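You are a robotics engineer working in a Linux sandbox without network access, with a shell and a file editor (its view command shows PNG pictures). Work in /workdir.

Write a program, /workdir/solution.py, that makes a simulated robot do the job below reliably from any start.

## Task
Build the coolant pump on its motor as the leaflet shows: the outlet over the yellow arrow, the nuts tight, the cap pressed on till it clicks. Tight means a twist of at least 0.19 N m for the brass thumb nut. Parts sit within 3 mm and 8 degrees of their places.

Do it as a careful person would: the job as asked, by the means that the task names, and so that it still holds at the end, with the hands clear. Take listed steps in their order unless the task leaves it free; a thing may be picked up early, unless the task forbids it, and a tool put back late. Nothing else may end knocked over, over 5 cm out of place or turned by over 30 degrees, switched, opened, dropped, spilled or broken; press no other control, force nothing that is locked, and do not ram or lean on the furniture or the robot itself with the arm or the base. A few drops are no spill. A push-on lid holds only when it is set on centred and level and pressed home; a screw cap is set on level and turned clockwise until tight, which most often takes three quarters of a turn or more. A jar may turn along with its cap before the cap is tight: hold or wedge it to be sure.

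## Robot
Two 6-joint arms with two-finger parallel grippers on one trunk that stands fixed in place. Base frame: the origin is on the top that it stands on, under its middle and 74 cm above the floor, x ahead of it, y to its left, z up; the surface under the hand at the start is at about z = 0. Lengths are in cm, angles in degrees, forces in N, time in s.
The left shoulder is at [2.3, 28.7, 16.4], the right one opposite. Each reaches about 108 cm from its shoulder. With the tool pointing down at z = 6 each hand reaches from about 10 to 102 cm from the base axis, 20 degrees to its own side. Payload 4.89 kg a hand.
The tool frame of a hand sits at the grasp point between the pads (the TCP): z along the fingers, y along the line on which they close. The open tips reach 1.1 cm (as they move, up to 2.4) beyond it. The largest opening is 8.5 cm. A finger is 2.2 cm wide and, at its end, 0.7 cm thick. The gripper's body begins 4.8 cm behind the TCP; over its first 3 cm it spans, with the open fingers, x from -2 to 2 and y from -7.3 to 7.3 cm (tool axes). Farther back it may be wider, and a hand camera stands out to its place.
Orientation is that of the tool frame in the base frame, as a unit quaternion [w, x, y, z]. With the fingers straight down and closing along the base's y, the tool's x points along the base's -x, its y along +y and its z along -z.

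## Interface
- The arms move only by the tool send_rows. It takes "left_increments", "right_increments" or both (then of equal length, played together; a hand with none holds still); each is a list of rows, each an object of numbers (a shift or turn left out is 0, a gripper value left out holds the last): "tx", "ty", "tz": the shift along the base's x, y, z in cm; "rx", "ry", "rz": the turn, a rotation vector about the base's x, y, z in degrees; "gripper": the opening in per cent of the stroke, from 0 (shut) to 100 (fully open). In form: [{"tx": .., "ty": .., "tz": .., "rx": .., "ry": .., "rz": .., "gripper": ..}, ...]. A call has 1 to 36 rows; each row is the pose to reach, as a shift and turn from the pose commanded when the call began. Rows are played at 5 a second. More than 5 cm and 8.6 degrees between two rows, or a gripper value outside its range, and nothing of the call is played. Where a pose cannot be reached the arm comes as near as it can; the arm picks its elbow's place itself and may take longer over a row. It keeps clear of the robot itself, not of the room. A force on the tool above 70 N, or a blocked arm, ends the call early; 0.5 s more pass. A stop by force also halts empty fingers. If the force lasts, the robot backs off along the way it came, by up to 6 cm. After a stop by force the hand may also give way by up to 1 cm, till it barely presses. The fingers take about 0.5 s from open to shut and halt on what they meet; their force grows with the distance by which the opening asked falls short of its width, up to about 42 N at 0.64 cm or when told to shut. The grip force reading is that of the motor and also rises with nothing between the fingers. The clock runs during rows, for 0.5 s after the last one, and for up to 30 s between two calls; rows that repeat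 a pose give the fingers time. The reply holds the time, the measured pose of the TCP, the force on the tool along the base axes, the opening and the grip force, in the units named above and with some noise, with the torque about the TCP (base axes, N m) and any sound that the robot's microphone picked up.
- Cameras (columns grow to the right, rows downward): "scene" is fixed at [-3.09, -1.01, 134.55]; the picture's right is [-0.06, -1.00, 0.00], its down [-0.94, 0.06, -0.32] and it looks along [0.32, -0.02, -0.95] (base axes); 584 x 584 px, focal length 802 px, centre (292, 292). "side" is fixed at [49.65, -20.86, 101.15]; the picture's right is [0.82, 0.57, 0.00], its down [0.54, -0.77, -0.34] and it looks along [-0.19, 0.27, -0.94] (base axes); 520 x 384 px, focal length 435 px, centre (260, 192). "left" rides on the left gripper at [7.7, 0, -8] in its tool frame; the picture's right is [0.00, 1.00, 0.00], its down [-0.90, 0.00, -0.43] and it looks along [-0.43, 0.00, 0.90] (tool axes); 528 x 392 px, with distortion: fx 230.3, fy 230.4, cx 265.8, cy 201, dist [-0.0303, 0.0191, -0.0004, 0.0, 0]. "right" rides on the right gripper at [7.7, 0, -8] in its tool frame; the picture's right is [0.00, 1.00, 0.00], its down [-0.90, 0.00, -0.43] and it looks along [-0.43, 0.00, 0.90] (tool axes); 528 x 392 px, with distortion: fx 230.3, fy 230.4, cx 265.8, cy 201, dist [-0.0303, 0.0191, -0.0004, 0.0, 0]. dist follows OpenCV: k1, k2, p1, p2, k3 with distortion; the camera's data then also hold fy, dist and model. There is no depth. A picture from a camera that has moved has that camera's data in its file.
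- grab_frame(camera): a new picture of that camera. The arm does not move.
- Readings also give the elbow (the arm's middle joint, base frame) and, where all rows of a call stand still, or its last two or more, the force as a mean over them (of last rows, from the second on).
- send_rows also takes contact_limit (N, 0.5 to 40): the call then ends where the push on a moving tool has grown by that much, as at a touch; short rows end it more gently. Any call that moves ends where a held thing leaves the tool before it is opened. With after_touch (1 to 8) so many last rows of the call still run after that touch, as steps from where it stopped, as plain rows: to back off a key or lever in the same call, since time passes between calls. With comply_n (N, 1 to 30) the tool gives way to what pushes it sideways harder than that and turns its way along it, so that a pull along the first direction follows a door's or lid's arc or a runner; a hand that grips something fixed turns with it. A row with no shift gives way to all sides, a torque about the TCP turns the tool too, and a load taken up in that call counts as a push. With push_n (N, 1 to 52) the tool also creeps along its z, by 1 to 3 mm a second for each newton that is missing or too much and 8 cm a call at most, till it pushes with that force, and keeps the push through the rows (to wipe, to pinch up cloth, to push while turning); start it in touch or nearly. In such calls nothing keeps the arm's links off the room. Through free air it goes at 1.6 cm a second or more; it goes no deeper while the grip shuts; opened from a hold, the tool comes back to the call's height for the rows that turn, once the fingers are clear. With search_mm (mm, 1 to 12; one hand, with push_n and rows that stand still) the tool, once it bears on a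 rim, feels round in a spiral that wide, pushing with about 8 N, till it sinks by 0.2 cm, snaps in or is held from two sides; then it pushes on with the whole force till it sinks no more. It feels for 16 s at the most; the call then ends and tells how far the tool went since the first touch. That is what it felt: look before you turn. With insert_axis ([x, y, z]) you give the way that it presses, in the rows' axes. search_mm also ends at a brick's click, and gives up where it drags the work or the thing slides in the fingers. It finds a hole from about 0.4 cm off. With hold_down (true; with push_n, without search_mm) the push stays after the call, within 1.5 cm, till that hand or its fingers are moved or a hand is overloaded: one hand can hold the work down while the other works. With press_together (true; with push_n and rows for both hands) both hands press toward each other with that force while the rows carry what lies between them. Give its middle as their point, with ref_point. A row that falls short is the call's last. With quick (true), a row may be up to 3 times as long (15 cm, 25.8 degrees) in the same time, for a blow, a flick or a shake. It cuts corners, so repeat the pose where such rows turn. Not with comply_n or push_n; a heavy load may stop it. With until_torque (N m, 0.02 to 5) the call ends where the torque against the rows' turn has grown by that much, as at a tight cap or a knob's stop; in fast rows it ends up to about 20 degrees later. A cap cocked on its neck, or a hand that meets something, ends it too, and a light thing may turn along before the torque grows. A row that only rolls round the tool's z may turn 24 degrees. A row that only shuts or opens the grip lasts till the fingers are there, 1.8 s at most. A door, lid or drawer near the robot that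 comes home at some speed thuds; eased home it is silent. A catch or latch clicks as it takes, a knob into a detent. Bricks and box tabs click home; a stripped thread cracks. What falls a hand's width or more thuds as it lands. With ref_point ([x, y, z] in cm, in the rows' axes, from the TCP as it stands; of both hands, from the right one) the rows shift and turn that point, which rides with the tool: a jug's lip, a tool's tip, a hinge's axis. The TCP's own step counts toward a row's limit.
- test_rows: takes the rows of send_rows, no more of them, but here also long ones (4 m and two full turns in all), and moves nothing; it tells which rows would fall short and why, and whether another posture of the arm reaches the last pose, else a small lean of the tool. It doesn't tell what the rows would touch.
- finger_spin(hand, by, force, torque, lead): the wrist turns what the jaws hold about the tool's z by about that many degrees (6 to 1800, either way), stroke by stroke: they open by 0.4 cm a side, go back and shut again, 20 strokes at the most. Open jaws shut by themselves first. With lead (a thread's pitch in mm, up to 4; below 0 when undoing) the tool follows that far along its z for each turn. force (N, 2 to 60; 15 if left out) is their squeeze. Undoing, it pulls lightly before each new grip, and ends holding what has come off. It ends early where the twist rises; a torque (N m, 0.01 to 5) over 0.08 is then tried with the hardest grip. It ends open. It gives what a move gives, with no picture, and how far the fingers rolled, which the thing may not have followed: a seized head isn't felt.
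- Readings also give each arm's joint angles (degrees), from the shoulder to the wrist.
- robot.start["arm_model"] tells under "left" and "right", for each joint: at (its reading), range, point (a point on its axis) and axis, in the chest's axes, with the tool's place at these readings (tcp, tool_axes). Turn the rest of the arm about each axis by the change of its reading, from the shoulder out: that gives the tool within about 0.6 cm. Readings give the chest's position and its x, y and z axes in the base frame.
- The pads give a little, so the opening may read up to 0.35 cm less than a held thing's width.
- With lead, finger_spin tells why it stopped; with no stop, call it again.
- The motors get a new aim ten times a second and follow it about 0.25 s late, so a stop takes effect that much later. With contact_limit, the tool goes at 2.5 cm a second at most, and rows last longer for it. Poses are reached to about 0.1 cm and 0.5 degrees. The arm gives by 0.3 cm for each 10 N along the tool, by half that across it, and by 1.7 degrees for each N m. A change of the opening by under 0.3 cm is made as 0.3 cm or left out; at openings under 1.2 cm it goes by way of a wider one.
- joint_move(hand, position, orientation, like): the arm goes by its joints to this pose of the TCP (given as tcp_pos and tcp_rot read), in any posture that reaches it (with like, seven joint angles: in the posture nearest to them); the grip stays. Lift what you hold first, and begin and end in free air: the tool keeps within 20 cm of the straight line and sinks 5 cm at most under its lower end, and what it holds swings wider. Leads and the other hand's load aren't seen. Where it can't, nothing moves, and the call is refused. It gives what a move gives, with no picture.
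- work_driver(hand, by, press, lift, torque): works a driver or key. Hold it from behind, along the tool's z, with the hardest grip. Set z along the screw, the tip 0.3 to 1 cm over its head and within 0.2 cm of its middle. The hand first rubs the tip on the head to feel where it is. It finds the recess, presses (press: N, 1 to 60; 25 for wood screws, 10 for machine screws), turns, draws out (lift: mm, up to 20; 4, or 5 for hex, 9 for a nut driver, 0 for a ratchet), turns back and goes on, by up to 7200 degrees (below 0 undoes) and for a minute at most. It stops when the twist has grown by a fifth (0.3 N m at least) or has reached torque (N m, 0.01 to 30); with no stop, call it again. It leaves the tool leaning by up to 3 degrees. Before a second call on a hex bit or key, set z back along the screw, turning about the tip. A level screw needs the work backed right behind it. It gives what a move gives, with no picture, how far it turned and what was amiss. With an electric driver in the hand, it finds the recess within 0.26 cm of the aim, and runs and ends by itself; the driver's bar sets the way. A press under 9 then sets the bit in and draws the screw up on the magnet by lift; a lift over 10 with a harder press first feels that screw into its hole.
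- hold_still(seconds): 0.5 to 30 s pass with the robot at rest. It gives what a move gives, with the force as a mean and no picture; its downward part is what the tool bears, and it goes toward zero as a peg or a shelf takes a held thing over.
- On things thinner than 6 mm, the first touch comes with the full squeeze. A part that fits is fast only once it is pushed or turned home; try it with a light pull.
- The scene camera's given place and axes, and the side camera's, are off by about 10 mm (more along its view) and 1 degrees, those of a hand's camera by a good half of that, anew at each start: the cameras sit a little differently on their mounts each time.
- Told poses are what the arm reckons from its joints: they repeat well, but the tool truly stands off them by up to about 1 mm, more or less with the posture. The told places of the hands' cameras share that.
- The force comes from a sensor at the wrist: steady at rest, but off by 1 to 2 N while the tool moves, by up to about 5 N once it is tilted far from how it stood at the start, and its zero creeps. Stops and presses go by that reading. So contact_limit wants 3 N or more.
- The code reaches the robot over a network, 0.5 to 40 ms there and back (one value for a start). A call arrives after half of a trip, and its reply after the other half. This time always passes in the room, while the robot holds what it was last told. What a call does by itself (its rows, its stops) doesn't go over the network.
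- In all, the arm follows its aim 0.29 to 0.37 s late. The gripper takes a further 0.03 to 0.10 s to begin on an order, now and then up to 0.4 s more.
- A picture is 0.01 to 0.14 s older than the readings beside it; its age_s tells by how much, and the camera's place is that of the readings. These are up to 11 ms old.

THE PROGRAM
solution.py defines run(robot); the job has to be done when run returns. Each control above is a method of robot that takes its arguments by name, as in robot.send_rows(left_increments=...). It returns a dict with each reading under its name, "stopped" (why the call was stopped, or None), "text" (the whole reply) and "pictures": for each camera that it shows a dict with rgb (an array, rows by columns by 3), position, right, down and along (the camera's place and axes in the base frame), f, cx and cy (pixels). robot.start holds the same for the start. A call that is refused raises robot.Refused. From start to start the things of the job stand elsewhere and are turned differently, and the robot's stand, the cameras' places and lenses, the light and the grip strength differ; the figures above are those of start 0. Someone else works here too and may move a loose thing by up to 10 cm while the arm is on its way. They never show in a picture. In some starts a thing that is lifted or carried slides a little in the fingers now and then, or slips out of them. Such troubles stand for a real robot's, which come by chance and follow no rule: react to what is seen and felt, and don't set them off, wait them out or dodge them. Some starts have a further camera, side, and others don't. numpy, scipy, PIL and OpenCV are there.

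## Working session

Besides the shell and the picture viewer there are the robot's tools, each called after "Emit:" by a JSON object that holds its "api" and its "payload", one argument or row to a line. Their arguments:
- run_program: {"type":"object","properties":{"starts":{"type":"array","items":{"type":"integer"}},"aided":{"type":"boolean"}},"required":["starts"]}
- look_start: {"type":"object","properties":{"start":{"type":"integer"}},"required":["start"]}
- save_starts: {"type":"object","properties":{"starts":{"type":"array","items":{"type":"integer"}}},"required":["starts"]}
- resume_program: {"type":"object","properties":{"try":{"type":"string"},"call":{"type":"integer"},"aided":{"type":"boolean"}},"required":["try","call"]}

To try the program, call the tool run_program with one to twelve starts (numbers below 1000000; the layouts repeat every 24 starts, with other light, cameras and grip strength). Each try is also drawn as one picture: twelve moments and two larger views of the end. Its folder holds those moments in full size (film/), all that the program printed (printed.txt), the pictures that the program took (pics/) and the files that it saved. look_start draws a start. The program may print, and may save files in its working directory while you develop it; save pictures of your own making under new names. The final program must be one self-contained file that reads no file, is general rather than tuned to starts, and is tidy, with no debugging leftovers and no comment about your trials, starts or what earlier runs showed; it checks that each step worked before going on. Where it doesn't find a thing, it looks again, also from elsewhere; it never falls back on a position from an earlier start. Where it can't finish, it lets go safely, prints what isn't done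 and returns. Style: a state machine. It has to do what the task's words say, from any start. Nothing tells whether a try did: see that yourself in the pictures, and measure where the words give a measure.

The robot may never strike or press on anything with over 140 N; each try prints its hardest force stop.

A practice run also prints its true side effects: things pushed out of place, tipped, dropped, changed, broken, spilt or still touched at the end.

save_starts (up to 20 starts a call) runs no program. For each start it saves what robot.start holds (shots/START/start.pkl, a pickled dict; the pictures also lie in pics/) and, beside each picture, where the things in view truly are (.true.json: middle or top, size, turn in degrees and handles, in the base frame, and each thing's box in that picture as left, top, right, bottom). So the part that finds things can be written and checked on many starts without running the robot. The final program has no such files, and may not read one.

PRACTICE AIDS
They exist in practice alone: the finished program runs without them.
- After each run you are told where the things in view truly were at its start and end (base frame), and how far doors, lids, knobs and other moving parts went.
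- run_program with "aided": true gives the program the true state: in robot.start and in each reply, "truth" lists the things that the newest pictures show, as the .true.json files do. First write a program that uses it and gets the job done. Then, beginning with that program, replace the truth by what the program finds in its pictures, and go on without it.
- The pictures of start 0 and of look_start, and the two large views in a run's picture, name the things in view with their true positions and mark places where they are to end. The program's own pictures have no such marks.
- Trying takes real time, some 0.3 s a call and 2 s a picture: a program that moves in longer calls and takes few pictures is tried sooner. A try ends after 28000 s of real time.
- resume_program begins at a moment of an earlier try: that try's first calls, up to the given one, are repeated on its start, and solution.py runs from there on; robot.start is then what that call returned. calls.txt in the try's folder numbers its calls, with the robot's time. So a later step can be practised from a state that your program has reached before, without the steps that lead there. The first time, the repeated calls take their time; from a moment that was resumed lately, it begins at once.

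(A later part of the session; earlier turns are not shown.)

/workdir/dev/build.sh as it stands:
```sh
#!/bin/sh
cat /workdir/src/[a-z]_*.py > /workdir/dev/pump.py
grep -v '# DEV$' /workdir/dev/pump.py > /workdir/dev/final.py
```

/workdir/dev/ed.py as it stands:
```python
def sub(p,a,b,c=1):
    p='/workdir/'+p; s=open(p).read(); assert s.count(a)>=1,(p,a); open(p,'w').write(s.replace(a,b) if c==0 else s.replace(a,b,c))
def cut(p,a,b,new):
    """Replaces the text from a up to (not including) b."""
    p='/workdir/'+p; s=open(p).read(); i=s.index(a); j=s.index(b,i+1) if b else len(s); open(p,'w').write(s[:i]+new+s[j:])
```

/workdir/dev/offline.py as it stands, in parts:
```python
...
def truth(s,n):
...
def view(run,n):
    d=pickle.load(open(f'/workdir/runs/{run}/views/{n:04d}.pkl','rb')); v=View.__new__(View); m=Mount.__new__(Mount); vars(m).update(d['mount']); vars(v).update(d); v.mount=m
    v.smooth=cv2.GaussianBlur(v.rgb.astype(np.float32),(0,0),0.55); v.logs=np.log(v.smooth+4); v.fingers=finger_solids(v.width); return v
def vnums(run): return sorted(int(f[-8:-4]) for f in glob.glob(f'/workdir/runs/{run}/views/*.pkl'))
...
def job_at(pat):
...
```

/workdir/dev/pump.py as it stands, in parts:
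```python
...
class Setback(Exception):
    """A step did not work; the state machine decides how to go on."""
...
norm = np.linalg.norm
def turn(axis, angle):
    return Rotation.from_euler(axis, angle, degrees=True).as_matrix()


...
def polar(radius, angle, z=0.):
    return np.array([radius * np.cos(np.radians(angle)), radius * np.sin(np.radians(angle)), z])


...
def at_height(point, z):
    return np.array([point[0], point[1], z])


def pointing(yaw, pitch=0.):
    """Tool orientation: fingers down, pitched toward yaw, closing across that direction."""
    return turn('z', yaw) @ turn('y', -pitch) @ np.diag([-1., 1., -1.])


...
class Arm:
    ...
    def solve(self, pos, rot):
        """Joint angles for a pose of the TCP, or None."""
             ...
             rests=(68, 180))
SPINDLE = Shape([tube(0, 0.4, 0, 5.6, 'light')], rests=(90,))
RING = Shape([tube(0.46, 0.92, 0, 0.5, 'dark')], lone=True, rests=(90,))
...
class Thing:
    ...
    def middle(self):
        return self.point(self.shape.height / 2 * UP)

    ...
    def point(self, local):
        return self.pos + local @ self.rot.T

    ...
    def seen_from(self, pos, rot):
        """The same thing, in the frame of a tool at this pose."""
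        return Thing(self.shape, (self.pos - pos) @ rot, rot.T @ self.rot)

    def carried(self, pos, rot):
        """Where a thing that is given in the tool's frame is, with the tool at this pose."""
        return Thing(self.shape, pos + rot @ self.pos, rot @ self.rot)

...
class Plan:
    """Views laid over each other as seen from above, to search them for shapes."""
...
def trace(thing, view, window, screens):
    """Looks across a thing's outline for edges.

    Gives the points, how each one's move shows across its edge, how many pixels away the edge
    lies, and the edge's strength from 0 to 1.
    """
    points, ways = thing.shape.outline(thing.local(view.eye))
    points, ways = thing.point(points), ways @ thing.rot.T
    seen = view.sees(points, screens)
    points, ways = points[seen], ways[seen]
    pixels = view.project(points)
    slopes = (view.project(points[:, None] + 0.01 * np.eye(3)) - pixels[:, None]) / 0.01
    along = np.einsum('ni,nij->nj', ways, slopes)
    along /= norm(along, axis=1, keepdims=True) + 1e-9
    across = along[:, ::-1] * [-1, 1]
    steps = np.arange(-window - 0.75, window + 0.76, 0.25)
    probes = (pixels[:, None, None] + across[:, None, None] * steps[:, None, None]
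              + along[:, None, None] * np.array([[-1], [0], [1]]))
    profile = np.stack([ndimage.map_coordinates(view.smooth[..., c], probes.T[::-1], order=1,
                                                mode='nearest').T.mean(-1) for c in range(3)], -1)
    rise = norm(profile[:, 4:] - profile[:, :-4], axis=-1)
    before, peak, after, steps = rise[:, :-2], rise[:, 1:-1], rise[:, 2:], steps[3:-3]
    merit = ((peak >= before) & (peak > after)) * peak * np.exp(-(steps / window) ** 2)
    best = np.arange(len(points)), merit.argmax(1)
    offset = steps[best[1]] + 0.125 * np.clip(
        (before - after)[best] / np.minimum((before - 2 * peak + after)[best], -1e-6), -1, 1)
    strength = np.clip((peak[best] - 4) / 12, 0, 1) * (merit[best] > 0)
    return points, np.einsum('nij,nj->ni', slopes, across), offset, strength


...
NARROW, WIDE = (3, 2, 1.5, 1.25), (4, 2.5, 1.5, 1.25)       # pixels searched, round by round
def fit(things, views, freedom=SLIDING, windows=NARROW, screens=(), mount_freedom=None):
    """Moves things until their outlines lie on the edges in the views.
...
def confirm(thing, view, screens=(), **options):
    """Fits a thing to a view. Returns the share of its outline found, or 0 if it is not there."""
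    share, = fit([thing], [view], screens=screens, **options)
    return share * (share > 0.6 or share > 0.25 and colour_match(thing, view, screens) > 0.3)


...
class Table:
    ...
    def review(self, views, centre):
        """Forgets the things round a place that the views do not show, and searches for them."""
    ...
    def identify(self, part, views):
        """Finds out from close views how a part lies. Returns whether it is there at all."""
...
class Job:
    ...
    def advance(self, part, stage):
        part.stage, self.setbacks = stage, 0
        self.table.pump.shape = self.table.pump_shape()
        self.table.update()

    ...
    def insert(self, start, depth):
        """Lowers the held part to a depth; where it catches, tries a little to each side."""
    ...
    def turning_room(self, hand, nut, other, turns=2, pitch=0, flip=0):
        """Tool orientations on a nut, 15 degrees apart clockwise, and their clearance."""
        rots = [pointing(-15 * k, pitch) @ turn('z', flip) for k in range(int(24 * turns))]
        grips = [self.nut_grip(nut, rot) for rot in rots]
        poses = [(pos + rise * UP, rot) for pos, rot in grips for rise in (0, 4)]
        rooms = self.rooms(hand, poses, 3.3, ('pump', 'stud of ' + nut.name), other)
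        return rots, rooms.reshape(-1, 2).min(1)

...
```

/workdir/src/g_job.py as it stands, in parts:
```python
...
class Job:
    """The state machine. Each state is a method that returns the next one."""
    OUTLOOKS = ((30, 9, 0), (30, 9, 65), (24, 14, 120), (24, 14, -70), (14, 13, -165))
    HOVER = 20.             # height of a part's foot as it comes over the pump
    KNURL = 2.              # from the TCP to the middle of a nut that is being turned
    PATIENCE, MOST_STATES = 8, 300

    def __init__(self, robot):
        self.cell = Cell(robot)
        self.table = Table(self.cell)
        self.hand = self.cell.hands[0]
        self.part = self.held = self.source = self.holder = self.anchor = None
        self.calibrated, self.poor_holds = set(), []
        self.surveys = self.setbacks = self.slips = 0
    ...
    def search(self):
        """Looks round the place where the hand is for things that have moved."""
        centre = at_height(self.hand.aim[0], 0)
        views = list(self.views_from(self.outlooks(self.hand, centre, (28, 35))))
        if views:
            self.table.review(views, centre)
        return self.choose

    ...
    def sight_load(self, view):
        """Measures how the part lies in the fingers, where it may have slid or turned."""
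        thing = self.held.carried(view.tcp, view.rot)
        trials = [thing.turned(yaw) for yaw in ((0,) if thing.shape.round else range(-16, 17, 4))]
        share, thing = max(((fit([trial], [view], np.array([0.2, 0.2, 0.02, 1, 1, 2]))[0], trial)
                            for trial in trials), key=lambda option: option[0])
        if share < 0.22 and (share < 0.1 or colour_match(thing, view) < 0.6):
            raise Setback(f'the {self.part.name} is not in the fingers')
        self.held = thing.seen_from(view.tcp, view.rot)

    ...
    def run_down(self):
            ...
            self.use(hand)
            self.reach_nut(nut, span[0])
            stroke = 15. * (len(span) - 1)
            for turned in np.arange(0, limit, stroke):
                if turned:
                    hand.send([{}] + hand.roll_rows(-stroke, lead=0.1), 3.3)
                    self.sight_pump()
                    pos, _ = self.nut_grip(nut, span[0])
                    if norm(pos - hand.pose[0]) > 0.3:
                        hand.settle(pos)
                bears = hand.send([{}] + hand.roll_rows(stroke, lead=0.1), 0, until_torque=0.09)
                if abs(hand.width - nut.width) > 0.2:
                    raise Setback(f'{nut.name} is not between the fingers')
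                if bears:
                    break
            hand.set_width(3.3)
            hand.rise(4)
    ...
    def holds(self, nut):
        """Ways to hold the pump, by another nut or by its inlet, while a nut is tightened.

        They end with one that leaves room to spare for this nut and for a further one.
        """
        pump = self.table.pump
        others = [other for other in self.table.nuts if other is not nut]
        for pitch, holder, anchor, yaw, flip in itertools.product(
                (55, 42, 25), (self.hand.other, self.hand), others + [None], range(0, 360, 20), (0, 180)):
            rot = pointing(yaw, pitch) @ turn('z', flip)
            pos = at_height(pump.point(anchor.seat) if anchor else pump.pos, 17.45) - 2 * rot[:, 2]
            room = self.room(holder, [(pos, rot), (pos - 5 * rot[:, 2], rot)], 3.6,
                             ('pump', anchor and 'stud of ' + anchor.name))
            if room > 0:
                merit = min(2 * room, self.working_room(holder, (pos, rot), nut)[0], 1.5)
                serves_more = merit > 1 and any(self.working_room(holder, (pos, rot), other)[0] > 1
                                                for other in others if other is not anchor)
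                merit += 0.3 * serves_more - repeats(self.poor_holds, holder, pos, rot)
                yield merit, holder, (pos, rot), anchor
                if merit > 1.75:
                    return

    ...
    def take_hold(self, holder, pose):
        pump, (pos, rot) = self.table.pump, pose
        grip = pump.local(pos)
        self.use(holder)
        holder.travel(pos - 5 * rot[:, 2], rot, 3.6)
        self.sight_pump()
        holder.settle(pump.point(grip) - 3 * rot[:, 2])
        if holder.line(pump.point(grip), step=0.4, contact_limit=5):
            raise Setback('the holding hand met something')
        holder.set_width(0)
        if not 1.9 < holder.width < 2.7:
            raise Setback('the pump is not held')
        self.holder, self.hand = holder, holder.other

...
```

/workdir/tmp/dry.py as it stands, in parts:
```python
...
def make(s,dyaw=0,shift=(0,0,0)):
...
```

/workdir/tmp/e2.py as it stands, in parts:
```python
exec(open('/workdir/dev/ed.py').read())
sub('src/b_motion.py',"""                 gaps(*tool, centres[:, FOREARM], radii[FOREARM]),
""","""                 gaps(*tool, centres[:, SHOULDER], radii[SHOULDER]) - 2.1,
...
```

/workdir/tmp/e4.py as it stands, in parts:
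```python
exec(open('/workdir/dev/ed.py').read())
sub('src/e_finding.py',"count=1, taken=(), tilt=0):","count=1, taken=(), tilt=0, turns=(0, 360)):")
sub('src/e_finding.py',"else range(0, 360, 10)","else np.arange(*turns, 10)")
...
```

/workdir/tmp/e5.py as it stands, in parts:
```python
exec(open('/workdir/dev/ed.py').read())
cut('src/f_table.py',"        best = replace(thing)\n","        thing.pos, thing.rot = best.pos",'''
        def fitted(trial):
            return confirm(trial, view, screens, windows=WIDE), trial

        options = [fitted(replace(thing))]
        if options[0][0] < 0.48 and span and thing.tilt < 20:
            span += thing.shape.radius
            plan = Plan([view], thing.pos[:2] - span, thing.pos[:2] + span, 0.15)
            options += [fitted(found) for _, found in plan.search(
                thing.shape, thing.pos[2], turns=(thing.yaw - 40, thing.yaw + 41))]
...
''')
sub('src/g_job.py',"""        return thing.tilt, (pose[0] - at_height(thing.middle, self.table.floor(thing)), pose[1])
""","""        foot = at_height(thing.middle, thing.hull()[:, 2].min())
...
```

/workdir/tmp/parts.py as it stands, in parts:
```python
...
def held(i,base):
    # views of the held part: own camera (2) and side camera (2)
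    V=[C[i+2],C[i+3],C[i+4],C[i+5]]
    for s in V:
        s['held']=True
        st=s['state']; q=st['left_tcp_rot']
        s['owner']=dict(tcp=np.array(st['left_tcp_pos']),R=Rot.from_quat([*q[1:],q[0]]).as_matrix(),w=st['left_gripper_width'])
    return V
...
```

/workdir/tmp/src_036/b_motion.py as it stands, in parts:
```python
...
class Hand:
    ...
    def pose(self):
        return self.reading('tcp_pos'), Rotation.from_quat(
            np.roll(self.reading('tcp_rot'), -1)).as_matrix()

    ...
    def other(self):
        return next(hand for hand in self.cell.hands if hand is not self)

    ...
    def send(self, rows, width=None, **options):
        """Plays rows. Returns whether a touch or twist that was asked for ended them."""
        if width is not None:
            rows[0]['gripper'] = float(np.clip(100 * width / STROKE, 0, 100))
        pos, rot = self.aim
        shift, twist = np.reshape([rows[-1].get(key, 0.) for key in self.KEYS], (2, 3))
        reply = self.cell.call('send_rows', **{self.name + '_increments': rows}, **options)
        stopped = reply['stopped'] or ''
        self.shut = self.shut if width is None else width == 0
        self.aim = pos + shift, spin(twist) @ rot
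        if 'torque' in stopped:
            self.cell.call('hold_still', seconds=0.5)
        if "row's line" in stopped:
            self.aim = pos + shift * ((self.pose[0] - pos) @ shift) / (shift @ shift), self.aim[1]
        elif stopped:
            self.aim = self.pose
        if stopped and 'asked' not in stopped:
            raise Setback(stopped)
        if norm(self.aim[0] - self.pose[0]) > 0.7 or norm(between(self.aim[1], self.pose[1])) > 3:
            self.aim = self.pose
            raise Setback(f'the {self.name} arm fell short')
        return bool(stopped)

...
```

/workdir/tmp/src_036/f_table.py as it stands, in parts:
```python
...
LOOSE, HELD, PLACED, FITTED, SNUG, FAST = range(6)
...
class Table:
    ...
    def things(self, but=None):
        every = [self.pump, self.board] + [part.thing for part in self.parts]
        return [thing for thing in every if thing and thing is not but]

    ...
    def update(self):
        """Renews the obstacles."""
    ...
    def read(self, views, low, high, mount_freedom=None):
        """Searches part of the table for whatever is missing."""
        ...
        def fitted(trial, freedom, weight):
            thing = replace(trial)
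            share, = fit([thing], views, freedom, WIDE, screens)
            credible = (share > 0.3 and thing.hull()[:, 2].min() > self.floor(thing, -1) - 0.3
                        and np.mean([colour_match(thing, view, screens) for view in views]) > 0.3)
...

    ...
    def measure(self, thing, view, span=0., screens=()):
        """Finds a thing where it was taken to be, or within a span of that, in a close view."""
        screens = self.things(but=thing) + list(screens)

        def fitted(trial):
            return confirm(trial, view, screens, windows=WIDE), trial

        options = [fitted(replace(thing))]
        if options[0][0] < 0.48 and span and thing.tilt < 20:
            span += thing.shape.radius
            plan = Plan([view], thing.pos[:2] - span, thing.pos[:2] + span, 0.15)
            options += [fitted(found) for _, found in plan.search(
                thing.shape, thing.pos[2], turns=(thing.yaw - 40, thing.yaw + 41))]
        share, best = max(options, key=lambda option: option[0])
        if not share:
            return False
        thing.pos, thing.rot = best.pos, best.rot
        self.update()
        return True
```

View /workdir/tmp/o.png

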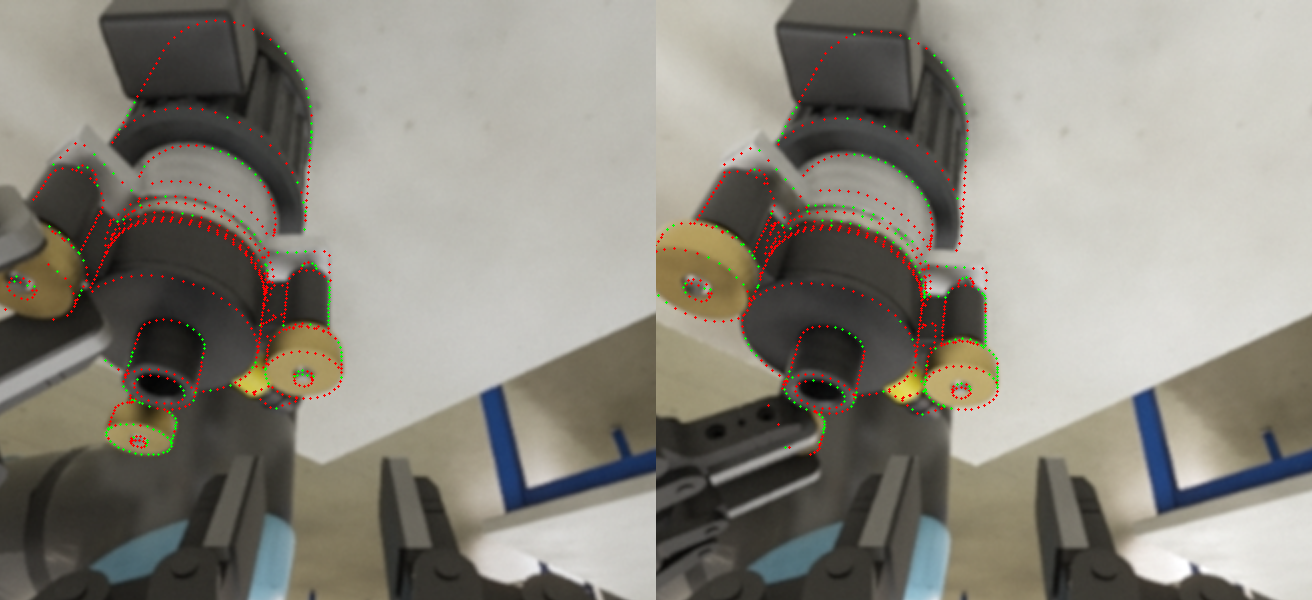

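```bash
cd /workdir; cat > tmp/e1.py <<'E'
exec(open('/workdir/dev/ed.py').read())
cut('src/f_table.py','''        def fitted(trial):
            return confirm(''','''        if not share:
            return False''','''        best = replace(thing)
        share = confirm(best, view, screens, windows=WIDE)
        if share < 0.48 and span and thing.tilt < 20:
            span += thing.shape.radius
            plan = Plan([view], thing.pos[:2] - span, thing.pos[:2] + span, 0.15)
            for _, found in plan.search(thing.shape, thing.pos[2], turns=thing.yaw + np.array([-40, 41])):
                if confirm(found, view, screens, windows=WIDE) > 1.3 * share:
                    share, best = 1, found
''')
sub('src/b_motion.py','''        if stopped and 'asked' not in stopped:
''','''        if f'{self.other.name} hand' in stopped:
            self.other.aim = self.other.pose
        if stopped and 'asked' not in stopped:
''')
sub('src/g_job.py','if norm(pos - hand.pose[0]) > 0.3:','if norm((pos - hand.pose[0])[:2]) > 0.5:')
cut('src/g_job.py','''        share, thing = max(((fit([trial]''','''        self.held = thing.seen_from(view.tcp''','''        thing = max(trials, key=lambda trial: fit([trial], [view], self.SLIPPING)[0])
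''')
sub('src/g_job.py','''        thing = self.held.carried(view.tcp, view.rot)
        trials''','''        if abs(self.hand.width - self.part.width) > 0.3:
            raise Setback(f'the {self.part.name} is not in the fingers')
        thing = self.held.carried(view.tcp, view.rot)
        trials''')
sub('src/g_job.py','''    PATIENCE, MOST''','''    SLIPPING = np.array([0.2, 0.2, 0.02, 1, 1, 2])      # how far a held part may be off
    PATIENCE, MOST''')
sub('src/g_job.py','by another nut or by its inlet, while a nut is tightened','by another nut while a nut is tightened')
sub('src/g_job.py','Ways to hold the pump, by','Ways to hold the pump by')
sub('src/g_job.py','others + [None], range','others, range')
cut('src/g_job.py','''            pos = at_height(pump.point(anchor.seat) if anchor''','''            if room > 0:
                merit = min(2''','''            pos = at_height(pump.point(anchor.seat), 17.45) + polar(0.4, yaw) - 2 * rot[:, 2]
            room = self.room(holder, [(pos, rot), (pos - 5 * rot[:, 2], rot)], 3.6,
                             ('pump', 'stud of ' + anchor.name))
''')
sub('src/g_job.py','if not 1.9 < holder.width < 2.7:','if abs(holder.width - self.anchor.width) > 0.2:')
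E
python3 tmp/e1.py; sh dev/build.sh; sed -n '/def measure/,$p' src/f_table.py; python3 tmp/dry.py 0/2 21 20 14 18 0 17 > tmp/d0.txt & python3 tmp/dry.py 1/2 21 20 14 18 0 17 > tmp/d1.txt; wait; sort -n tmp/d0.txt tmp/d1.txt; grep -h "STATE place" -A1 runs/03[2-6]*/log.txt | wc -l; python3 - <<'E'
import glob,re,collections
W=collections.defaultdict(list)
for f in glob.glob('/workdir/runs/03[2-6]*/log.txt'):
    st=None
    for l in open(f):
        if 'STATE' in l: st=l.split()[3]; part=' '.join(l.split()[4:-3]).rstrip('123 ')
        m=re.search(r' w (\S+) g (\S+)',l)
        if m and st=='place' and float(m[2])>15 and 'left the' not in l: W[part].append(float(m[1]))
for k,v in W.items(): v=sorted(v); print(k,v[:3],v[-3:])
E
```

```text
    def measure(self, thing, view, span=0., screens=()):
        """Finds a thing where it was taken to be, or within a span of that, in a close view."""
        screens = self.things(but=thing) + list(screens)

        best = replace(thing)
        share = confirm(best, view, screens, windows=WIDE)
        if share < 0.48 and span and thing.tilt < 20:
            span += thing.shape.radius
            plan = Plan([view], thing.pos[:2] - span, thing.pos[:2] + span, 0.15)
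            for _, found in plan.search(thing.shape, thing.pos[2], turns=thing.yaw + np.array([-40, 41])):
                if confirm(found, view, screens, windows=WIDE) > 1.3 * share:
                    share, best = 1, found
        if not share:
            return False
        thing.pos, thing.rot = best.pos, best.rot
        self.update()
        return True
0 2 2 2 2 2 2 2 2 2 2 | span 22 23 22 hold 1.8/9 1.8/7 1.8/3 | 2 2
14 2 2 2 2 2 2 2 2 2 2 | span 23 22 18 hold 1.8/3 1.8/3 1.8/12 | 2 2
17 1 2 2 2 2 2 2 2 2 1 | span 23 22 22 hold 1.8/1 1.8/18 1.8/13 | 2 2
18 2 2 2 2 0 2 2 2 2 2 | span 22 23 23 hold 1.8/3 1.8/5 1.8/3 | 2 2
20 2 2 2 2 2 2 2 2 2 2 | span 23 22 23 hold 1.5/38 1.5/50 1.5/63 | 2 1
21 2 2 2 2 2 2 2 2 2 2 | span 22 23 9 hold 1.5/6 -0.1/0 0.3/0 | 2 2
1139
rear casing [5.62, 5.62, 5.62] [5.81, 5.81, 5.81]
spindle [0.74, 0.74, 0.74] [0.82, 0.82, 0.82]
lower thrust ring [1.68, 1.68, 1.68] [1.73, 1.73, 1.73]
impeller [4.03, 4.03, 4.03] [4.21, 4.21, 4.21]
upper thrust ring [1.68, 1.68, 1.68] [1.82, 1.82, 1.82]
seal [0.59, 0.59, 0.59] [0.64, 0.64, 0.65]
front casing [2.07, 2.07, 2.07] [2.21, 2.21, 2.21]
thumb nut [2.35, 2.35, 2.35] [2.5, 2.5, 2.5]
strainer [2.06, 2.06, 2.06] [2.18, 2.18, 2.18]
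cap [2.67, 2.67, 2.67] [2.77, 2.77, 2.77]
```

```bash
cd /workdir; cat > tmp/e1.py <<'E'
exec(open('/workdir/dev/ed.py').read())
cut('src/f_table.py','''        screens = self.things(but=thing) + list(screens)

        best''','''        self.update()
        return True''','''        screens, best = self.things(but=thing) + list(screens), replace(thing)
        share = confirm(best, view, screens, windows=WIDE)
        if share < 0.48 and span and thing.tilt < 20:
            span += thing.shape.radius
            plan = Plan([view], thing.pos[:2] - span, thing.pos[:2] + span, 0.15)
            turns = thing.yaw - 40, thing.yaw + 41
            for _, found in plan.search(thing.shape, thing.pos[2], turns=turns):
                found_share = confirm(found, view, screens, windows=WIDE)
                if found_share > 1.3 * share:
                    share, best = found_share, found
        if not share:
            return False
        thing.pos, thing.rot = best.pos, best.rot
''')
E
python3 tmp/e1.py; sh dev/build.sh; cat > tmp/t13.py <<'E'
import sys; sys.path[:0]=['/workdir/dev','/workdir/tmp']
from dry import *
print([tuple(truth(s,'motor')[0][0][:2].round().astype(int).tolist()) for s in range(24)])
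job=make(21); t=job.table
for part in t.parts[:10]: part.thing=None; part.home=None; job.advance(part,FITTED)
pump=t.pump
for nut in t.nuts:
    res=[]
    for pitch,holder,anchor,yaw,flip in itertools.product((70,55,42,25,10,0),job.cell.hands,[n for n in t.nuts if n is not nut],range(0,360,20),(0,180)):
        rot=pointing(yaw,pitch)@turn('z',flip); pos=at_height(pump.point(anchor.seat),17.45)+polar(.4,yaw)-2*rot[:,2]
        room=job.room(holder,[(pos,rot),(pos-5*rot[:,2],rot)],3.6,('pump','stud of '+anchor.name))
        if room>0:
            for wp,wf in ((0,0),(15,0),(15,180),(30,0),(30,180),(42,0),(42,180)):
                rots,r=job.turning_room(holder.other,nut,holder.arm.solve(pos,rot),1.2,wp,wf)
                r=np.lib.stride_tricks.sliding_window_view(r,4).min(-1).max()
                res.append((round(min(2*room,r),2),round(room,2),round(r,2),holder.name,anchor.name[-1],pitch,yaw,flip,wp,wf))
    res.sort(reverse=True); print(nut.name,pump.point(nut.seat),len(res)//7)
    for r in res[:5]: print('  ',*r)
    print('  old',*next(r for r in res if r[5] in (55,42,25) and r[8] in (0,30)))
E
time python3 tmp/t13.py
```

```text
[(44, -23), (23, 12), (19, 8), (30, 16), (35, -22), (19, 0), (22, -7), (20, -9), (23, -14), (33, 20), (25, 27), (44, -21), (31, -11), (22, 11), (7, -14), (17, 5), (26, -9), (30, -16), (26, -8), (23, 3), (29, 15), (20, -33), (27, -5), (12, -15)]
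thumb nut 1 [ 22.955 -35.582  16.7  ] 406
   3.22 2.02 3.22 right 2 70 320 180 15 0
   3.22 2.02 3.22 right 2 70 320 0 15 0
   2.11 2.71 2.11 right 2 55 320 0 30 0
   2.11 2.02 2.11 right 2 70 320 180 30 180
   2.11 2.02 2.11 right 2 70 320 180 30 0
  old 2.11 2.71 2.11 right 2 55 320 0 30 0
thumb nut 2 [ 20.417 -28.212  16.7  ] 309
   0.2 3.47 0.2 left 1 25 180 180 30 180
   0.2 3.47 0.2 left 1 25 180 180 30 0
   0.2 3.47 0.2 left 1 25 180 0 30 180
   0.2 3.47 0.2 left 1 25 180 0 30 0
   -0.08 2.67 -0.08 left 1 70 200 180 42 180
  old 0.2 3.47 0.2 left 1 25 180 180 30 180
thumb nut 3 [ 15.304 -34.095  16.7  ] 433
   1.57 4.13 1.57 left 2 70 240 0 30 180
   1.57 3.76 1.57 left 2 70 220 0 30 180
   1.31 4.76 1.31 left 2 70 260 0 30 180
   0.84 2.9 0.84 left 2 70 200 180 30 180
   0.84 2.9 0.84 left 2 70 200 0 30 180
  old 0.58 3.98 0.58 left 2 55 240 0 30 180
real	1m2.190s
user	0m59.781s
sys	0m2.520s
```

```bash
cd /workdir; sed -i 's/(55, 42, 25), (self.hand.other, self.hand), others, range(0, 360, 20), (0, 180)):/(55, 42, 70, 25), (self.hand.other, self.hand), others, range(0, 360, 20), (0, 180)):/' src/g_job.py; sh dev/build.sh; cat tmp/both.sh tmp/both2.sh; for f in $(grep -oh "tmp/[a-z0-9]*\.py" tmp/both.sh tmp/both2.sh | sort -u); do echo "# $f"; cat $f; done; grep -H "IDENT spindle\|FALLEN spindle" runs/*/log.txt | cut -c6-150; sed -n 8,45p src/d_shapes.py
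```

```text
cd /workdir; (python3 tmp/ident.py 0/2 "$@" > tmp/i0.txt 2>&1 & python3 tmp/ident.py 1/2 "$@" > tmp/i1.txt 2>&1; wait); cat tmp/i0.txt tmp/i1.txt | sort -k2,2 -k3,3n > tmp/i.txt
cd /workdir; (python3 tmp/fall.py 0/2 "$@" > tmp/i0.txt 2>&1 & python3 tmp/fall.py 1/2 "$@" > tmp/i1.txt 2>&1; wait); cat tmp/i0.txt tmp/i1.txt | sort -k1,1 -k4,4 > tmp/f.txt
# tmp/fall.py
"""Re-runs the search after each drop offline."""
import sys,re,os; sys.path.insert(0,'/workdir/dev')
from offline import *
import pump as P, devrun
def cases(pat):
    for d in sorted(glob.glob(f'/workdir/runs/{pat}')):
        run=os.path.basename(d); L=open(d+'/log.txt').read().splitlines(); vn=vnums(run)
        for i,l in enumerate(L):
            if 'RES dropped' in l or ('SETBACK' in l and 'left the tool' in l):
                st=[(int(x.split()[0]),x.split()[3]) for x in L[i:] if ' STATE ' in x][:4]
                k=[j for j,s in enumerate(st) if s[1]=='search'][0]
                c=st[k][0]; ns=[m for m in vn if c<m<=st[k+1][0]][:4]
                if len(ns): yield run,c,ns
if __name__=='__main__':
    no,parts=int(sys.argv[1][0]),int(sys.argv[1][2])
    for i,(run,c,ns) in enumerate(cases(sys.argv[2] if len(sys.argv)>2 else '030_*')):
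        if i%parts!=no: continue
        job=job_at(f'{run}/ck/{c:04d}_search'); part=job.part; V=[view(run,m) for m in ns]; centre=at_height(job.hand.aim[0],28)
        name=devrun.TN[devrun.SN[id(part.shape)]]; T=V[-1].truth; T=T['things'] if isinstance(T,dict) else T
        known=[p.thing.middle for p in job.table.parts if p.thing and p.shape is part.shape]
        c_=[t for t in T if t['name']==name and all(norm(np.array(t['centre'])-k)>1.2 for k in known)]
        t0=time.time(); job.table.review(V,centre); th=part.thing; t=c_[-1] if c_ else None
        ok=th and t and norm((th.middle-t['centre'])[:2])<2.5
        print('ok ' if ok else 'BAD',run[9:],ns[-1],part.name[-8:],f'c{centre[0]:.0f},{centre[1]:.0f}',t and f"T{t['centre'][0]:.0f},{t['centre'][1]:.0f},{t['centre'][2]:.0f}/{t['tilt']}",'|',getattr(job.table,'dbg',''),flush=True)
# tmp/ident.py
"""Re-runs every identify of some runs offline."""
import sys,re,os; sys.path.insert(0,'/workdir/dev')
from offline import *
import pump as P, devrun
def cases(pat='03[01]_*'):
    for d in sorted(glob.glob(f'/workdir/runs/{pat}')):
        run=os.path.basename(d); cks=sorted(int(os.path.basename(f)[:4]) for f in glob.glob(d+'/ck/*_examine.pkl')); vn=vnums(run)
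        for l in open(d+'/log.txt'):
            if 'IDENT' in l:
                n=int(l.split()[0]); c=max(k for k in cks if k<n); yield run,c,[m for m in vn if c<m<=n]
def truth_of(views,part,job,near):
    name=devrun.TN[devrun.SN[id(part.shape)]]; T=views[-1].truth; T=T['things'] if isinstance(T,dict) else T
    c=[t for t in T if t['name']==name and norm((np.array(t['centre'])-near)[:2])<7]
    return min(c,key=lambda t:norm((np.array(t['centre'])-near)[:2])) if c else None
if __name__=='__main__':
    only=sys.argv[2:] ; k=0; part_no=int(sys.argv[1][0]); parts=int(sys.argv[1][2])
    for i,(run,c,ns) in enumerate(cases()):
        if i%parts!=part_no: continue
        job=job_at(f'{run}/ck/{c:04d}_examine'); part=job.part
        if only and not any(o in part.name for o in only): continue
        job.table.place_board_parts() if 0 else None
        V=[view(run,m) for m in ns]; g=part.thing.middle; t=truth_of(V,part,job,g); t0=time.time()
        th=job.table.identify(part,V) and part.thing
        s=f'{th.middle[0]:.1f},{th.middle[1]:.1f},{th.middle[2]:.2f} t{th.tilt:.0f} y{heading(th.rot[:,2]):.0f}' if th else 'none'
        ts=f"{t['centre'][0]:.1f},{t['centre'][1]:.1f},{t['centre'][2]:.1f} t{t['tilt']}" if t else 'none'
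        ok=(not th and not t) or (th and t and norm(th.middle-t['centre'])<0.3 and abs(th.tilt-t['tilt'])<5) or (th and t and part.shape in(RING,SPINDLE,SEAL) and norm(th.middle-t['centre'])<0.3 and abs(180-th.tilt-t['tilt'])<5)
        print('ok ' if ok else 'BAD',run[4:],ns[-1],part.name[-8:],s,'|',ts,getattr(job.table,'dbg',''),flush=True)
030_start17/log.txt: 210  190.4 IDENT spindle 4 v [9.61 7.94 3.25] low 0.45 tilt 0.00 | true 9.60 7.90 z[0.6, 6.2] yaw -27 tilt 0 | 0:0.68 1:0.92
030_start17/log.txt: 252  229.9 IDENT spindle 4 v [17.11 13.19 0.41] low 0.00 tilt 90.00 | true 17.10 13.20 z[0.0, 0.8] yaw 12 tilt 90 | 90:0.46 
030_start17/log.txt: 286  274.3 IDENT spindle 4 v [15.96 32.91 2.74] low -0.06 tilt 0.20 | true 16.00 32.90 z[0.0, 5.6] yaw 52 tilt 0 | 0:0.46 3:
030_start9/log.txt: 106  107.9 IDENT spindle 4 v [34.95 43.00 3.39] low 0.59 tilt 0.08 | true 35.00 43.00 z[0.6, 6.2] yaw -84 tilt 0 | 0:0.64 0:0
030_start9/log.txt: 150  146.0 IDENT spindle 4 v [34.53 41.88 1.12] low 0.68 tilt 90.78 | true 34.50 41.90 z[0.5, 1.5] yaw -113 tilt 90 | 90:0.33
031_start18/log.txt: 593  712.4 FALLEN spindle 0.31 6,9/1:.68*(.93-.79) 0.24 31,6/84:.71*(.51-.29)
031_start18/log.txt: 605  727.1 IDENT spindle 4 v [5.75 8.52 3.40] low 0.60 tilt 0.00 | true 5.70 8.50 z[0.6, 6.2] yaw -44 tilt 0 | 1:0.82 0:0.66
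031_start18/log.txt: 630  769.6 FALLEN spindle 0.25 1,6/92:.59*(.44-.03) 0.19 31,6/83:.72*(.45-.30)
031_start23/log.txt: 408  437.4 FALLEN spindle 0.38 7,8/1:.70*(.98-.74) 0.11 31,10/96:.62*(.29-.20)
031_start23/log.txt: 419  455.7 IDENT spindle 3 v [7.20 8.02 3.40] low 0.60 tilt 0.00 | true 7.20 8.00 z[0.6, 6.2] yaw -43 tilt 0 | 1:0.72 0:0.62
031_start23/log.txt: 442  488.3 FALLEN spindle 0.13 17,-3/88:.65*(.35-.24) 0.11 7,14/88:.62*(.33-.25)
031_start23/log.txt: 453  504.2 IDENT spindle 3 v [13.01 -3.57 0.41] low -0.11 tilt 92.17 | true 3.50 4.60 z[-0.2, 1.6] yaw -168 tilt 97 | 88:0.2
031_start23/log.txt: 480  532.1 FALLEN spindle 0.16 30,-25/86:.68*(.32-.14) 0.08 17,-3/92:.64*(.30-.28)
031_start23/log.txt: 495  545.9 IDENT spindle 4 v none [30.21 -25.25 0.42] | true 3.50 4.60 z[-0.2, 1.6] yaw -168 tilt 97 | 86:0.12 0:0.10 90:0.1
031_start23/log.txt: 510  556.9 FALLEN spindle 0.12 17,-3/93:.60*(.36-.26) 0.09 57,-2/6:.45*(.28-.12)
031_start23/log.txt: 520  571.0 IDENT spindle 3 v [12.97 -3.53 0.41] low 0.00 tilt 90.00 | true 3.50 4.60 z[-0.2, 1.6] yaw -168 tilt 97 | 93:0.29
031_start23/log.txt: 556  610.3 IDENT spindle 4 v [17.67 -3.29 0.41] low 0.00 tilt 90.00 | true 3.30 4.50 z[-0.1, 0.9] yaw -151 tilt 90 | 90:0.31
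031_start23/log.txt: 583  639.1 IDENT spindle 3 v [13.34 -3.26 2.96] low 2.33 tilt 85.38 | true 3.30 4.50 z[-0.1, 0.9] yaw -151 tilt 90 | 90:0.27
031_start23/log.txt: 606  660.1 FALLEN spindle 0.17 17,-3/90:.63*(.36-.16) 0.16 19,3/87:.63*(.36-.19)
031_start23/log.txt: 616  670.1 IDENT spindle 3 v [13.32 -3.27 2.63] low 2.15 tilt 88.60 | true 3.30 4.50 z[-0.1, 0.9] yaw -151 tilt 90 | 90:0.34
036_start95/log.txt: 160  180.7 IDENT spindle 4 v none [18.97 24.01 2.77] | true 18.90 24.00 z[0.0, 5.6] yaw -44 tilt 1 | 0:0.26 90:0.04 90:0.04 
036_start95/log.txt: 176  196.6 FALLEN spindle 0.14 1,8/92:.63*(.42-.33) 0.13 19,-2/91:.62*(.35-.23)
036_start95/log.txt: 192  214.0 IDENT spindle 4 v [1.05 12.29 0.41] low 0.00 tilt 90.00 | true 18.90 24.00 z[0.0, 5.6] yaw -44 tilt 1 | 0:0.08 90
036_start95/log.txt: 220  253.6 FALLEN spindle 0.05 17,-3/94:.65*(.26-.29) 0.05 8,-13/92:.61*(.13-.07)
036_start95/log.txt: 241  275.1 FALLEN spindle 0.12 30,10/88:.62*(.35-.27) 0.08 68,30/5:.47*(.17-.00)
036_start95/log.txt: 255  301.4 IDENT spindle 4 v none [30.16 10.01 0.34] | true 18.90 24.00 z[0.0, 5.6] yaw -44 tilt 1 | 0:0.08 90:0.21 90:0.11 
036_start95/log.txt: 267  315.8 FALLEN spindle 0.23 14,-3/89:.62*(.80-.71) 0.07 16,-13/90:.59*(.23-.19)
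036_start95/log.txt: 280  331.6 IDENT spindle 4 v [17.68 -3.44 0.41] low 0.00 tilt 90.00 | true 18.90 24.00 z[0.0, 5.6] yaw -44 tilt 1 | 0:0.11 9
036_start95/log.txt: 306  361.6 FALLEN spindle 0.13 31,-26/98:.66*(.32-.20) 0.08 19,3/93:.64*(.31-.31)
036_start95/log.txt: 322  381.8 IDENT spindle 4 v none [30.72 -25.57 -0.11] | true 18.90 24.00 z[0.0, 5.6] yaw -44 tilt 1 | 0:0.11 90:0.10 90:0.0
036_start95/log.txt: 334  392.0 FALLEN spindle 0.14 13,-4/90:.60*(.38-.26) 0.09 34,-26/98:.66*(.22-.16)
036_start95/log.txt: 349  410.4 IDENT spindle 4 v [17.66 -3.49 0.41] low 0.00 tilt 90.00 | true 18.90 24.00 z[0.0, 5.6] yaw -44 tilt 1 | 0:0.03 9

def slab(outline, low, high, colour=None, yaw=0.):
    """A convex prism; its outline runs counter-clockwise."""
    return np.array([(x, y, 0.) for x, y in outline]) @ turn('z', yaw).T, low, high, colour


def bar(start, end, half):
    return (start, -half), (end, -half), (end, half), (start, half)


class Shape:
    """Upright tubes and slabs, with the origin at the foot.

    The first tube is the main one. rests are the tilts at which it can lie after a fall.
    """

    def __init__(self, tubes, slabs=(), lone=False, rests=()):
        self.tubes, self.slabs, self.lone, self.rests = list(tubes), list(slabs), lone, (0, *rests)
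        self.blocks = [Solid(np.vstack([0.98 * outline + 0.02 * outline.mean(0) + z * UP
                                        for z in (low, high - 0.02)]))
                       for outline, low, high, _ in slabs]
        self.hulls = [drum(at, outer, low, high) for at, _, outer, low, high, _ in tubes]
        self.hulls += [block.points for block in self.blocks]
        self.height = max(hull[:, 2].max() for hull in self.hulls)
        self.radius = max(norm(hull[:, :2], axis=1).max() for hull in self.hulls)
        self.round = not slabs and not any(at.any() for at, *_ in tubes)
        rims, feet, spots = [], [], []
        for at, inner, outer, low, high, colour in tubes:
            rims += self.circle(at, outer, high) + self.circle(at, inner, high)
            feet += self.circle(at, outer, low) + self.circle(at, inner, low)
            for share, (z, normal) in itertools.product(
                    (0.3, 0.7) if outer - inner > 1 else (0.5,), ((high, UP), (low, -UP))):
                ring = self.circle(at, inner + share * (outer - inner), z)[::3]
                spots += [(point, normal, colour) for point, _ in ring]
            for z in np.linspace(low, high, int(high - low) + 3)[1:-1]:
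                spots += [(point, np.cross(way, UP), colour)
                          for point, way in self.circle(at, outer, z)[::2]]
        for outline, _, high, colour in slabs:
```

```bash
cd /workdir; cat > tmp/e1.py <<'E'
exec(open('/workdir/dev/ed.py').read())
sub('src/d_shapes.py','''    The first tube is the main one. rests are the tilts at which it can lie after a fall.
''','''    The first tube is the main one. rests are the tilts at which it can lie after a fall, and
    contrast is the step in colour from which one of its edges counts in full.
''')
sub('src/d_shapes.py','lone=False, rests=()):','lone=False, rests=(), contrast=16):')
sub('src/d_shapes.py','''        self.blocks = [Solid''','''        self.contrast = contrast
        self.blocks = [Solid''')
sub('src/d_shapes.py',"5.6, 'light')], rests=(90,))","5.6, 'light')], rests=(90,), contrast=8)")
sub('src/e_finding.py','np.clip((peak[best] - 4) / 12, 0, 1) * (merit','np.interp(peak[best], (4, thing.shape.contrast), (0, 1)) * (merit')
E
python3 tmp/e1.py; sh dev/build.sh; cat > tmp/t14.py <<'E'
import sys; sys.path[:0]=['/workdir/dev','/workdir/tmp']
from offline import *
import pump as P
cases=[]
for run in ('036_start95','031_start23','031_start18','030_start17','030_start9'):
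    d='/workdir/runs/'+run; vn=vnums(run); cks=sorted((int(os.path.basename(f)[:4]),os.path.basename(f)[5:-4]) for f in glob.glob(d+'/ck/*.pkl'))
    for l in open(d+'/log.txt'):
        for key,st in (('IDENT spindle','examine'),('FALLEN spindle','search')):
            if key in l:
                n=int(l.split()[0]); c=max([k for k,s in cks if k<n and s==st],default=0)
                if n-c<25: cases.append((run,st,c,[m for m in vn if c<m<=n]))
for run,st,c,ns in cases[int(sys.argv[1])::2]:
    out=[]
    for con in (16,8):
        SPINDLE.contrast=con
        job=job_at(f'{run}/ck/{c:04d}_{st}'); part=job.part; V=[view(run,m) for m in ns]
        if st=='examine': ok=job.table.identify(part,V); out.append(f'{bool(ok)} {part.thing.middle.round(1)} {job.table.dbg}')
        else: job.table.review(V,at_height(job.hand.aim[0],0)); out.append(job.table.dbg)
    print(run[4:],ns[-1],st[:2],' || '.join(out),flush=True)
E
python3 tmp/t14.py 0 > tmp/d0.txt 2>&1 & python3 tmp/t14.py 1 > tmp/d1.txt 2>&1; wait; sort -k1,1 -k2,2n tmp/d0.txt tmp/d1.txt | cut -c1-220
```

```text
                                                             ~~~^
                                         ^^^^^^^^^^^^^^^^^^^^
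                                       ~~~~~^
                                      ~~~~~^^^^^^^
             ~~~^^^^^^^^^^^^^^^^^^^^^^^^^^^^^^^^^^^^^^^^^^^^^
          ~~~~~~~~~~~~~~~~^^^^^^^^^^^^^^^^^^^^^^^^^^^^^^^^
        ^^^^^^^^^^^^^^^^^^^^^^^^^^^^^^^^^^^^^^^^^^^^
        ^^^^^^^^^^^^^^^^^^^^^^^^^^^^^^^^^^^^^^^^^^^^^^^^^^^^^^^^^^^^^^^^^^^^^^^^
        self.measure(thing, view) for view in views))
        thing, view, window, [other for other in screens if other is not thing])
    ^^^^^^^^^^^^^^^^^^^^^
    else: job.table.review(V,at_height(job.hand.aim[0],0)); out.append(job.table.dbg)
    points, slopes, offset, strength = trace(
    return thing and (norm((thing.pos - centre)[:2]) > 14 or any(
    self.measure(thing, view) for view in views))
    self.pump, self.board = (thing if stays(thing) else None for thing in (self.pump, self.board))
    self.pump, self.board = (thing if stays(thing) else None for thing in (self.pump, self.board))
    share = confirm(best, view, screens, windows=WIDE)
    share, = fit([thing], [view], screens=screens, **options)
    strength = np.interp(peak[best], (4, thing.shape.contrast), (0, 1)) * (merit[best] > 0)
    ~~~~~~~~~~~~^^^^^^^^^^^^^
  File "/workdir/dev/pump.py", line 1060, in trace
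  File "/workdir/dev/pump.py", line 1080, in fit
  File "/workdir/dev/pump.py", line 1126, in confirm
  File "/workdir/dev/pump.py", line 1299, in stays
  File "/workdir/dev/pump.py", line 1300, in <genexpr>
  File "/workdir/dev/pump.py", line 1302, in <genexpr>
  File "/workdir/dev/pump.py", line 1302, in review
  File "/workdir/dev/pump.py", line 1351, in measure
  File "/workdir/tmp/t14.py", line 18, in <module>
AttributeError: 'Shape' object has no attribute 'contrast'
Traceback (most recent call last):
start17 210 ex True [9.6 7.9 3.4] 0/0/0.6:90 1/71/0.6:64 1/71/0.6:64 || True [9.6 7.9 3.4] 0/0/0.6:92 1/72/0.6:65 1/71/0.6:65
start17 286 ex True [15.9 32.9  2.8] 0/0/0.0:37 3/54/-0.1:26 3/54/-0.1:25 || True [16.  32.9  2.8] 0/0/0.0:48 1/-125/-0.1:41 1/-127/-0.1:41
start18 605 ex True [5.7 8.5 3.4] 0/0/0.6:96 0/97/0.6:66 0/109/0.6:65 || True [5.7 8.5 3.4] 0/0/0.6:96 0/97/0.6:66 0/96/0.6:66
start23 419 ex True [7.2 8.  3.4] 0/0/0.6:67 0/0/1.4:48 1/171/0.6:47 || True [7.2 8.  3.4] 0/0/0.6:68 0/0/1.4:49 1/170/0.6:48
start23 453 ex True [13.  -3.6  0.4] 92/137/-0.1:12 || True [13.  -3.6  0.4] 92/137/-0.1:13
start23 495 ex False [ 30.2 -25.3   0.4]  || False [ 30.2 -25.3   0.4] 
start23 520 ex True [13.  -3.5  0.4] 90/137/0.0:17 90/-43/0.0:17 91/-43/-0.2:12 || True [13.  -3.5  0.4] 90/137/0.0:18 90/-43/0.0:18
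start23 583 ex True [13.3 -3.3  3. ] 85/-42/2.3:15 || True [13.3 -3.3  3. ] 85/-42/2.3:17
start23 616 ex True [13.3 -3.3  2.6] 89/-43/2.2:17 88/138/2.1:15 93/-42/-0.2:12 || True [13.3 -3.3  2.6] 89/-42/2.2:18 88/138/2.1:16 90/137/0.6:15
start9 150 ex True [34.5 41.9  1. ] 90/157/0.6:63 90/-23/0.6:63 90/157/0.7:53 || True [34.5 41.9  1. ] 90/157/0.6:64 90/-23/0.6:64 90/157/0.7:52
start95 160 ex False [19.  24.   2.8]  || True [18.9 23.9  2.8] 2/-125/0.1:20 0/-157/-0.1:20 0/0/0.0:11
start95 176 se 0.14 1,8/92:.63*(.42-.33) 0.13 19,-2/91:.62*(.35-.23) || 0.16 6,-1/100:.64*(.36-.19) 0.16 1,8/92:.63*(.46-.35)
start95 192 ex True [ 1.1 12.3  0.4] 90/-134/0.0:9 90/46/0.0:8 89/46/0.2:7 || False [1.4 8.  0.3] 
start95 220 se 0.05 17,-3/94:.65*(.26-.29) 0.05 8,-13/92:.61*(.13-.07) || 0.09 16,-13/88:.59*(.27-.20) 0.07 8,-13/92:.61*(.20-.14)
start95 255 ex False [30.2 10.   0.3]  || False [30.2 10.   0.3] 
start95 267 se 0.23 14,-3/89:.62*(.80-.71) 0.07 16,-13/90:.59*(.23-.19) || 0.24 14,-3/89:.62*(.84-.75) 0.15 6,-1/96:.65*(.37-.22)
start95 280 ex True [17.7 -3.4  0.4] 90/-134/0.0:20 90/46/0.0:20 || True [17.6 -3.5  0.4] 90/46/0.0:23 90/-134/0.0:23
start95 322 ex False [ 30.7 -25.6  -0.1]  || False [ 30.7 -25.6  -0.1] 
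start95 349 ex True [17.7 -3.5  0.4] 90/46/-0.1:14 90/-134/-0.1:14 90/46/0.3:8 || True [17.6 -3.5  0.4] 90/-134/-0.1:17 90/46/-0.1:17 90/-134/0.0:12
```

```bash
cd /workdir; sh dev/build.sh; python3 -c "
import sys; sys.path.insert(0,'dev'); import final"; cp -r src tmp/src_037
```

```text
(no output)
```

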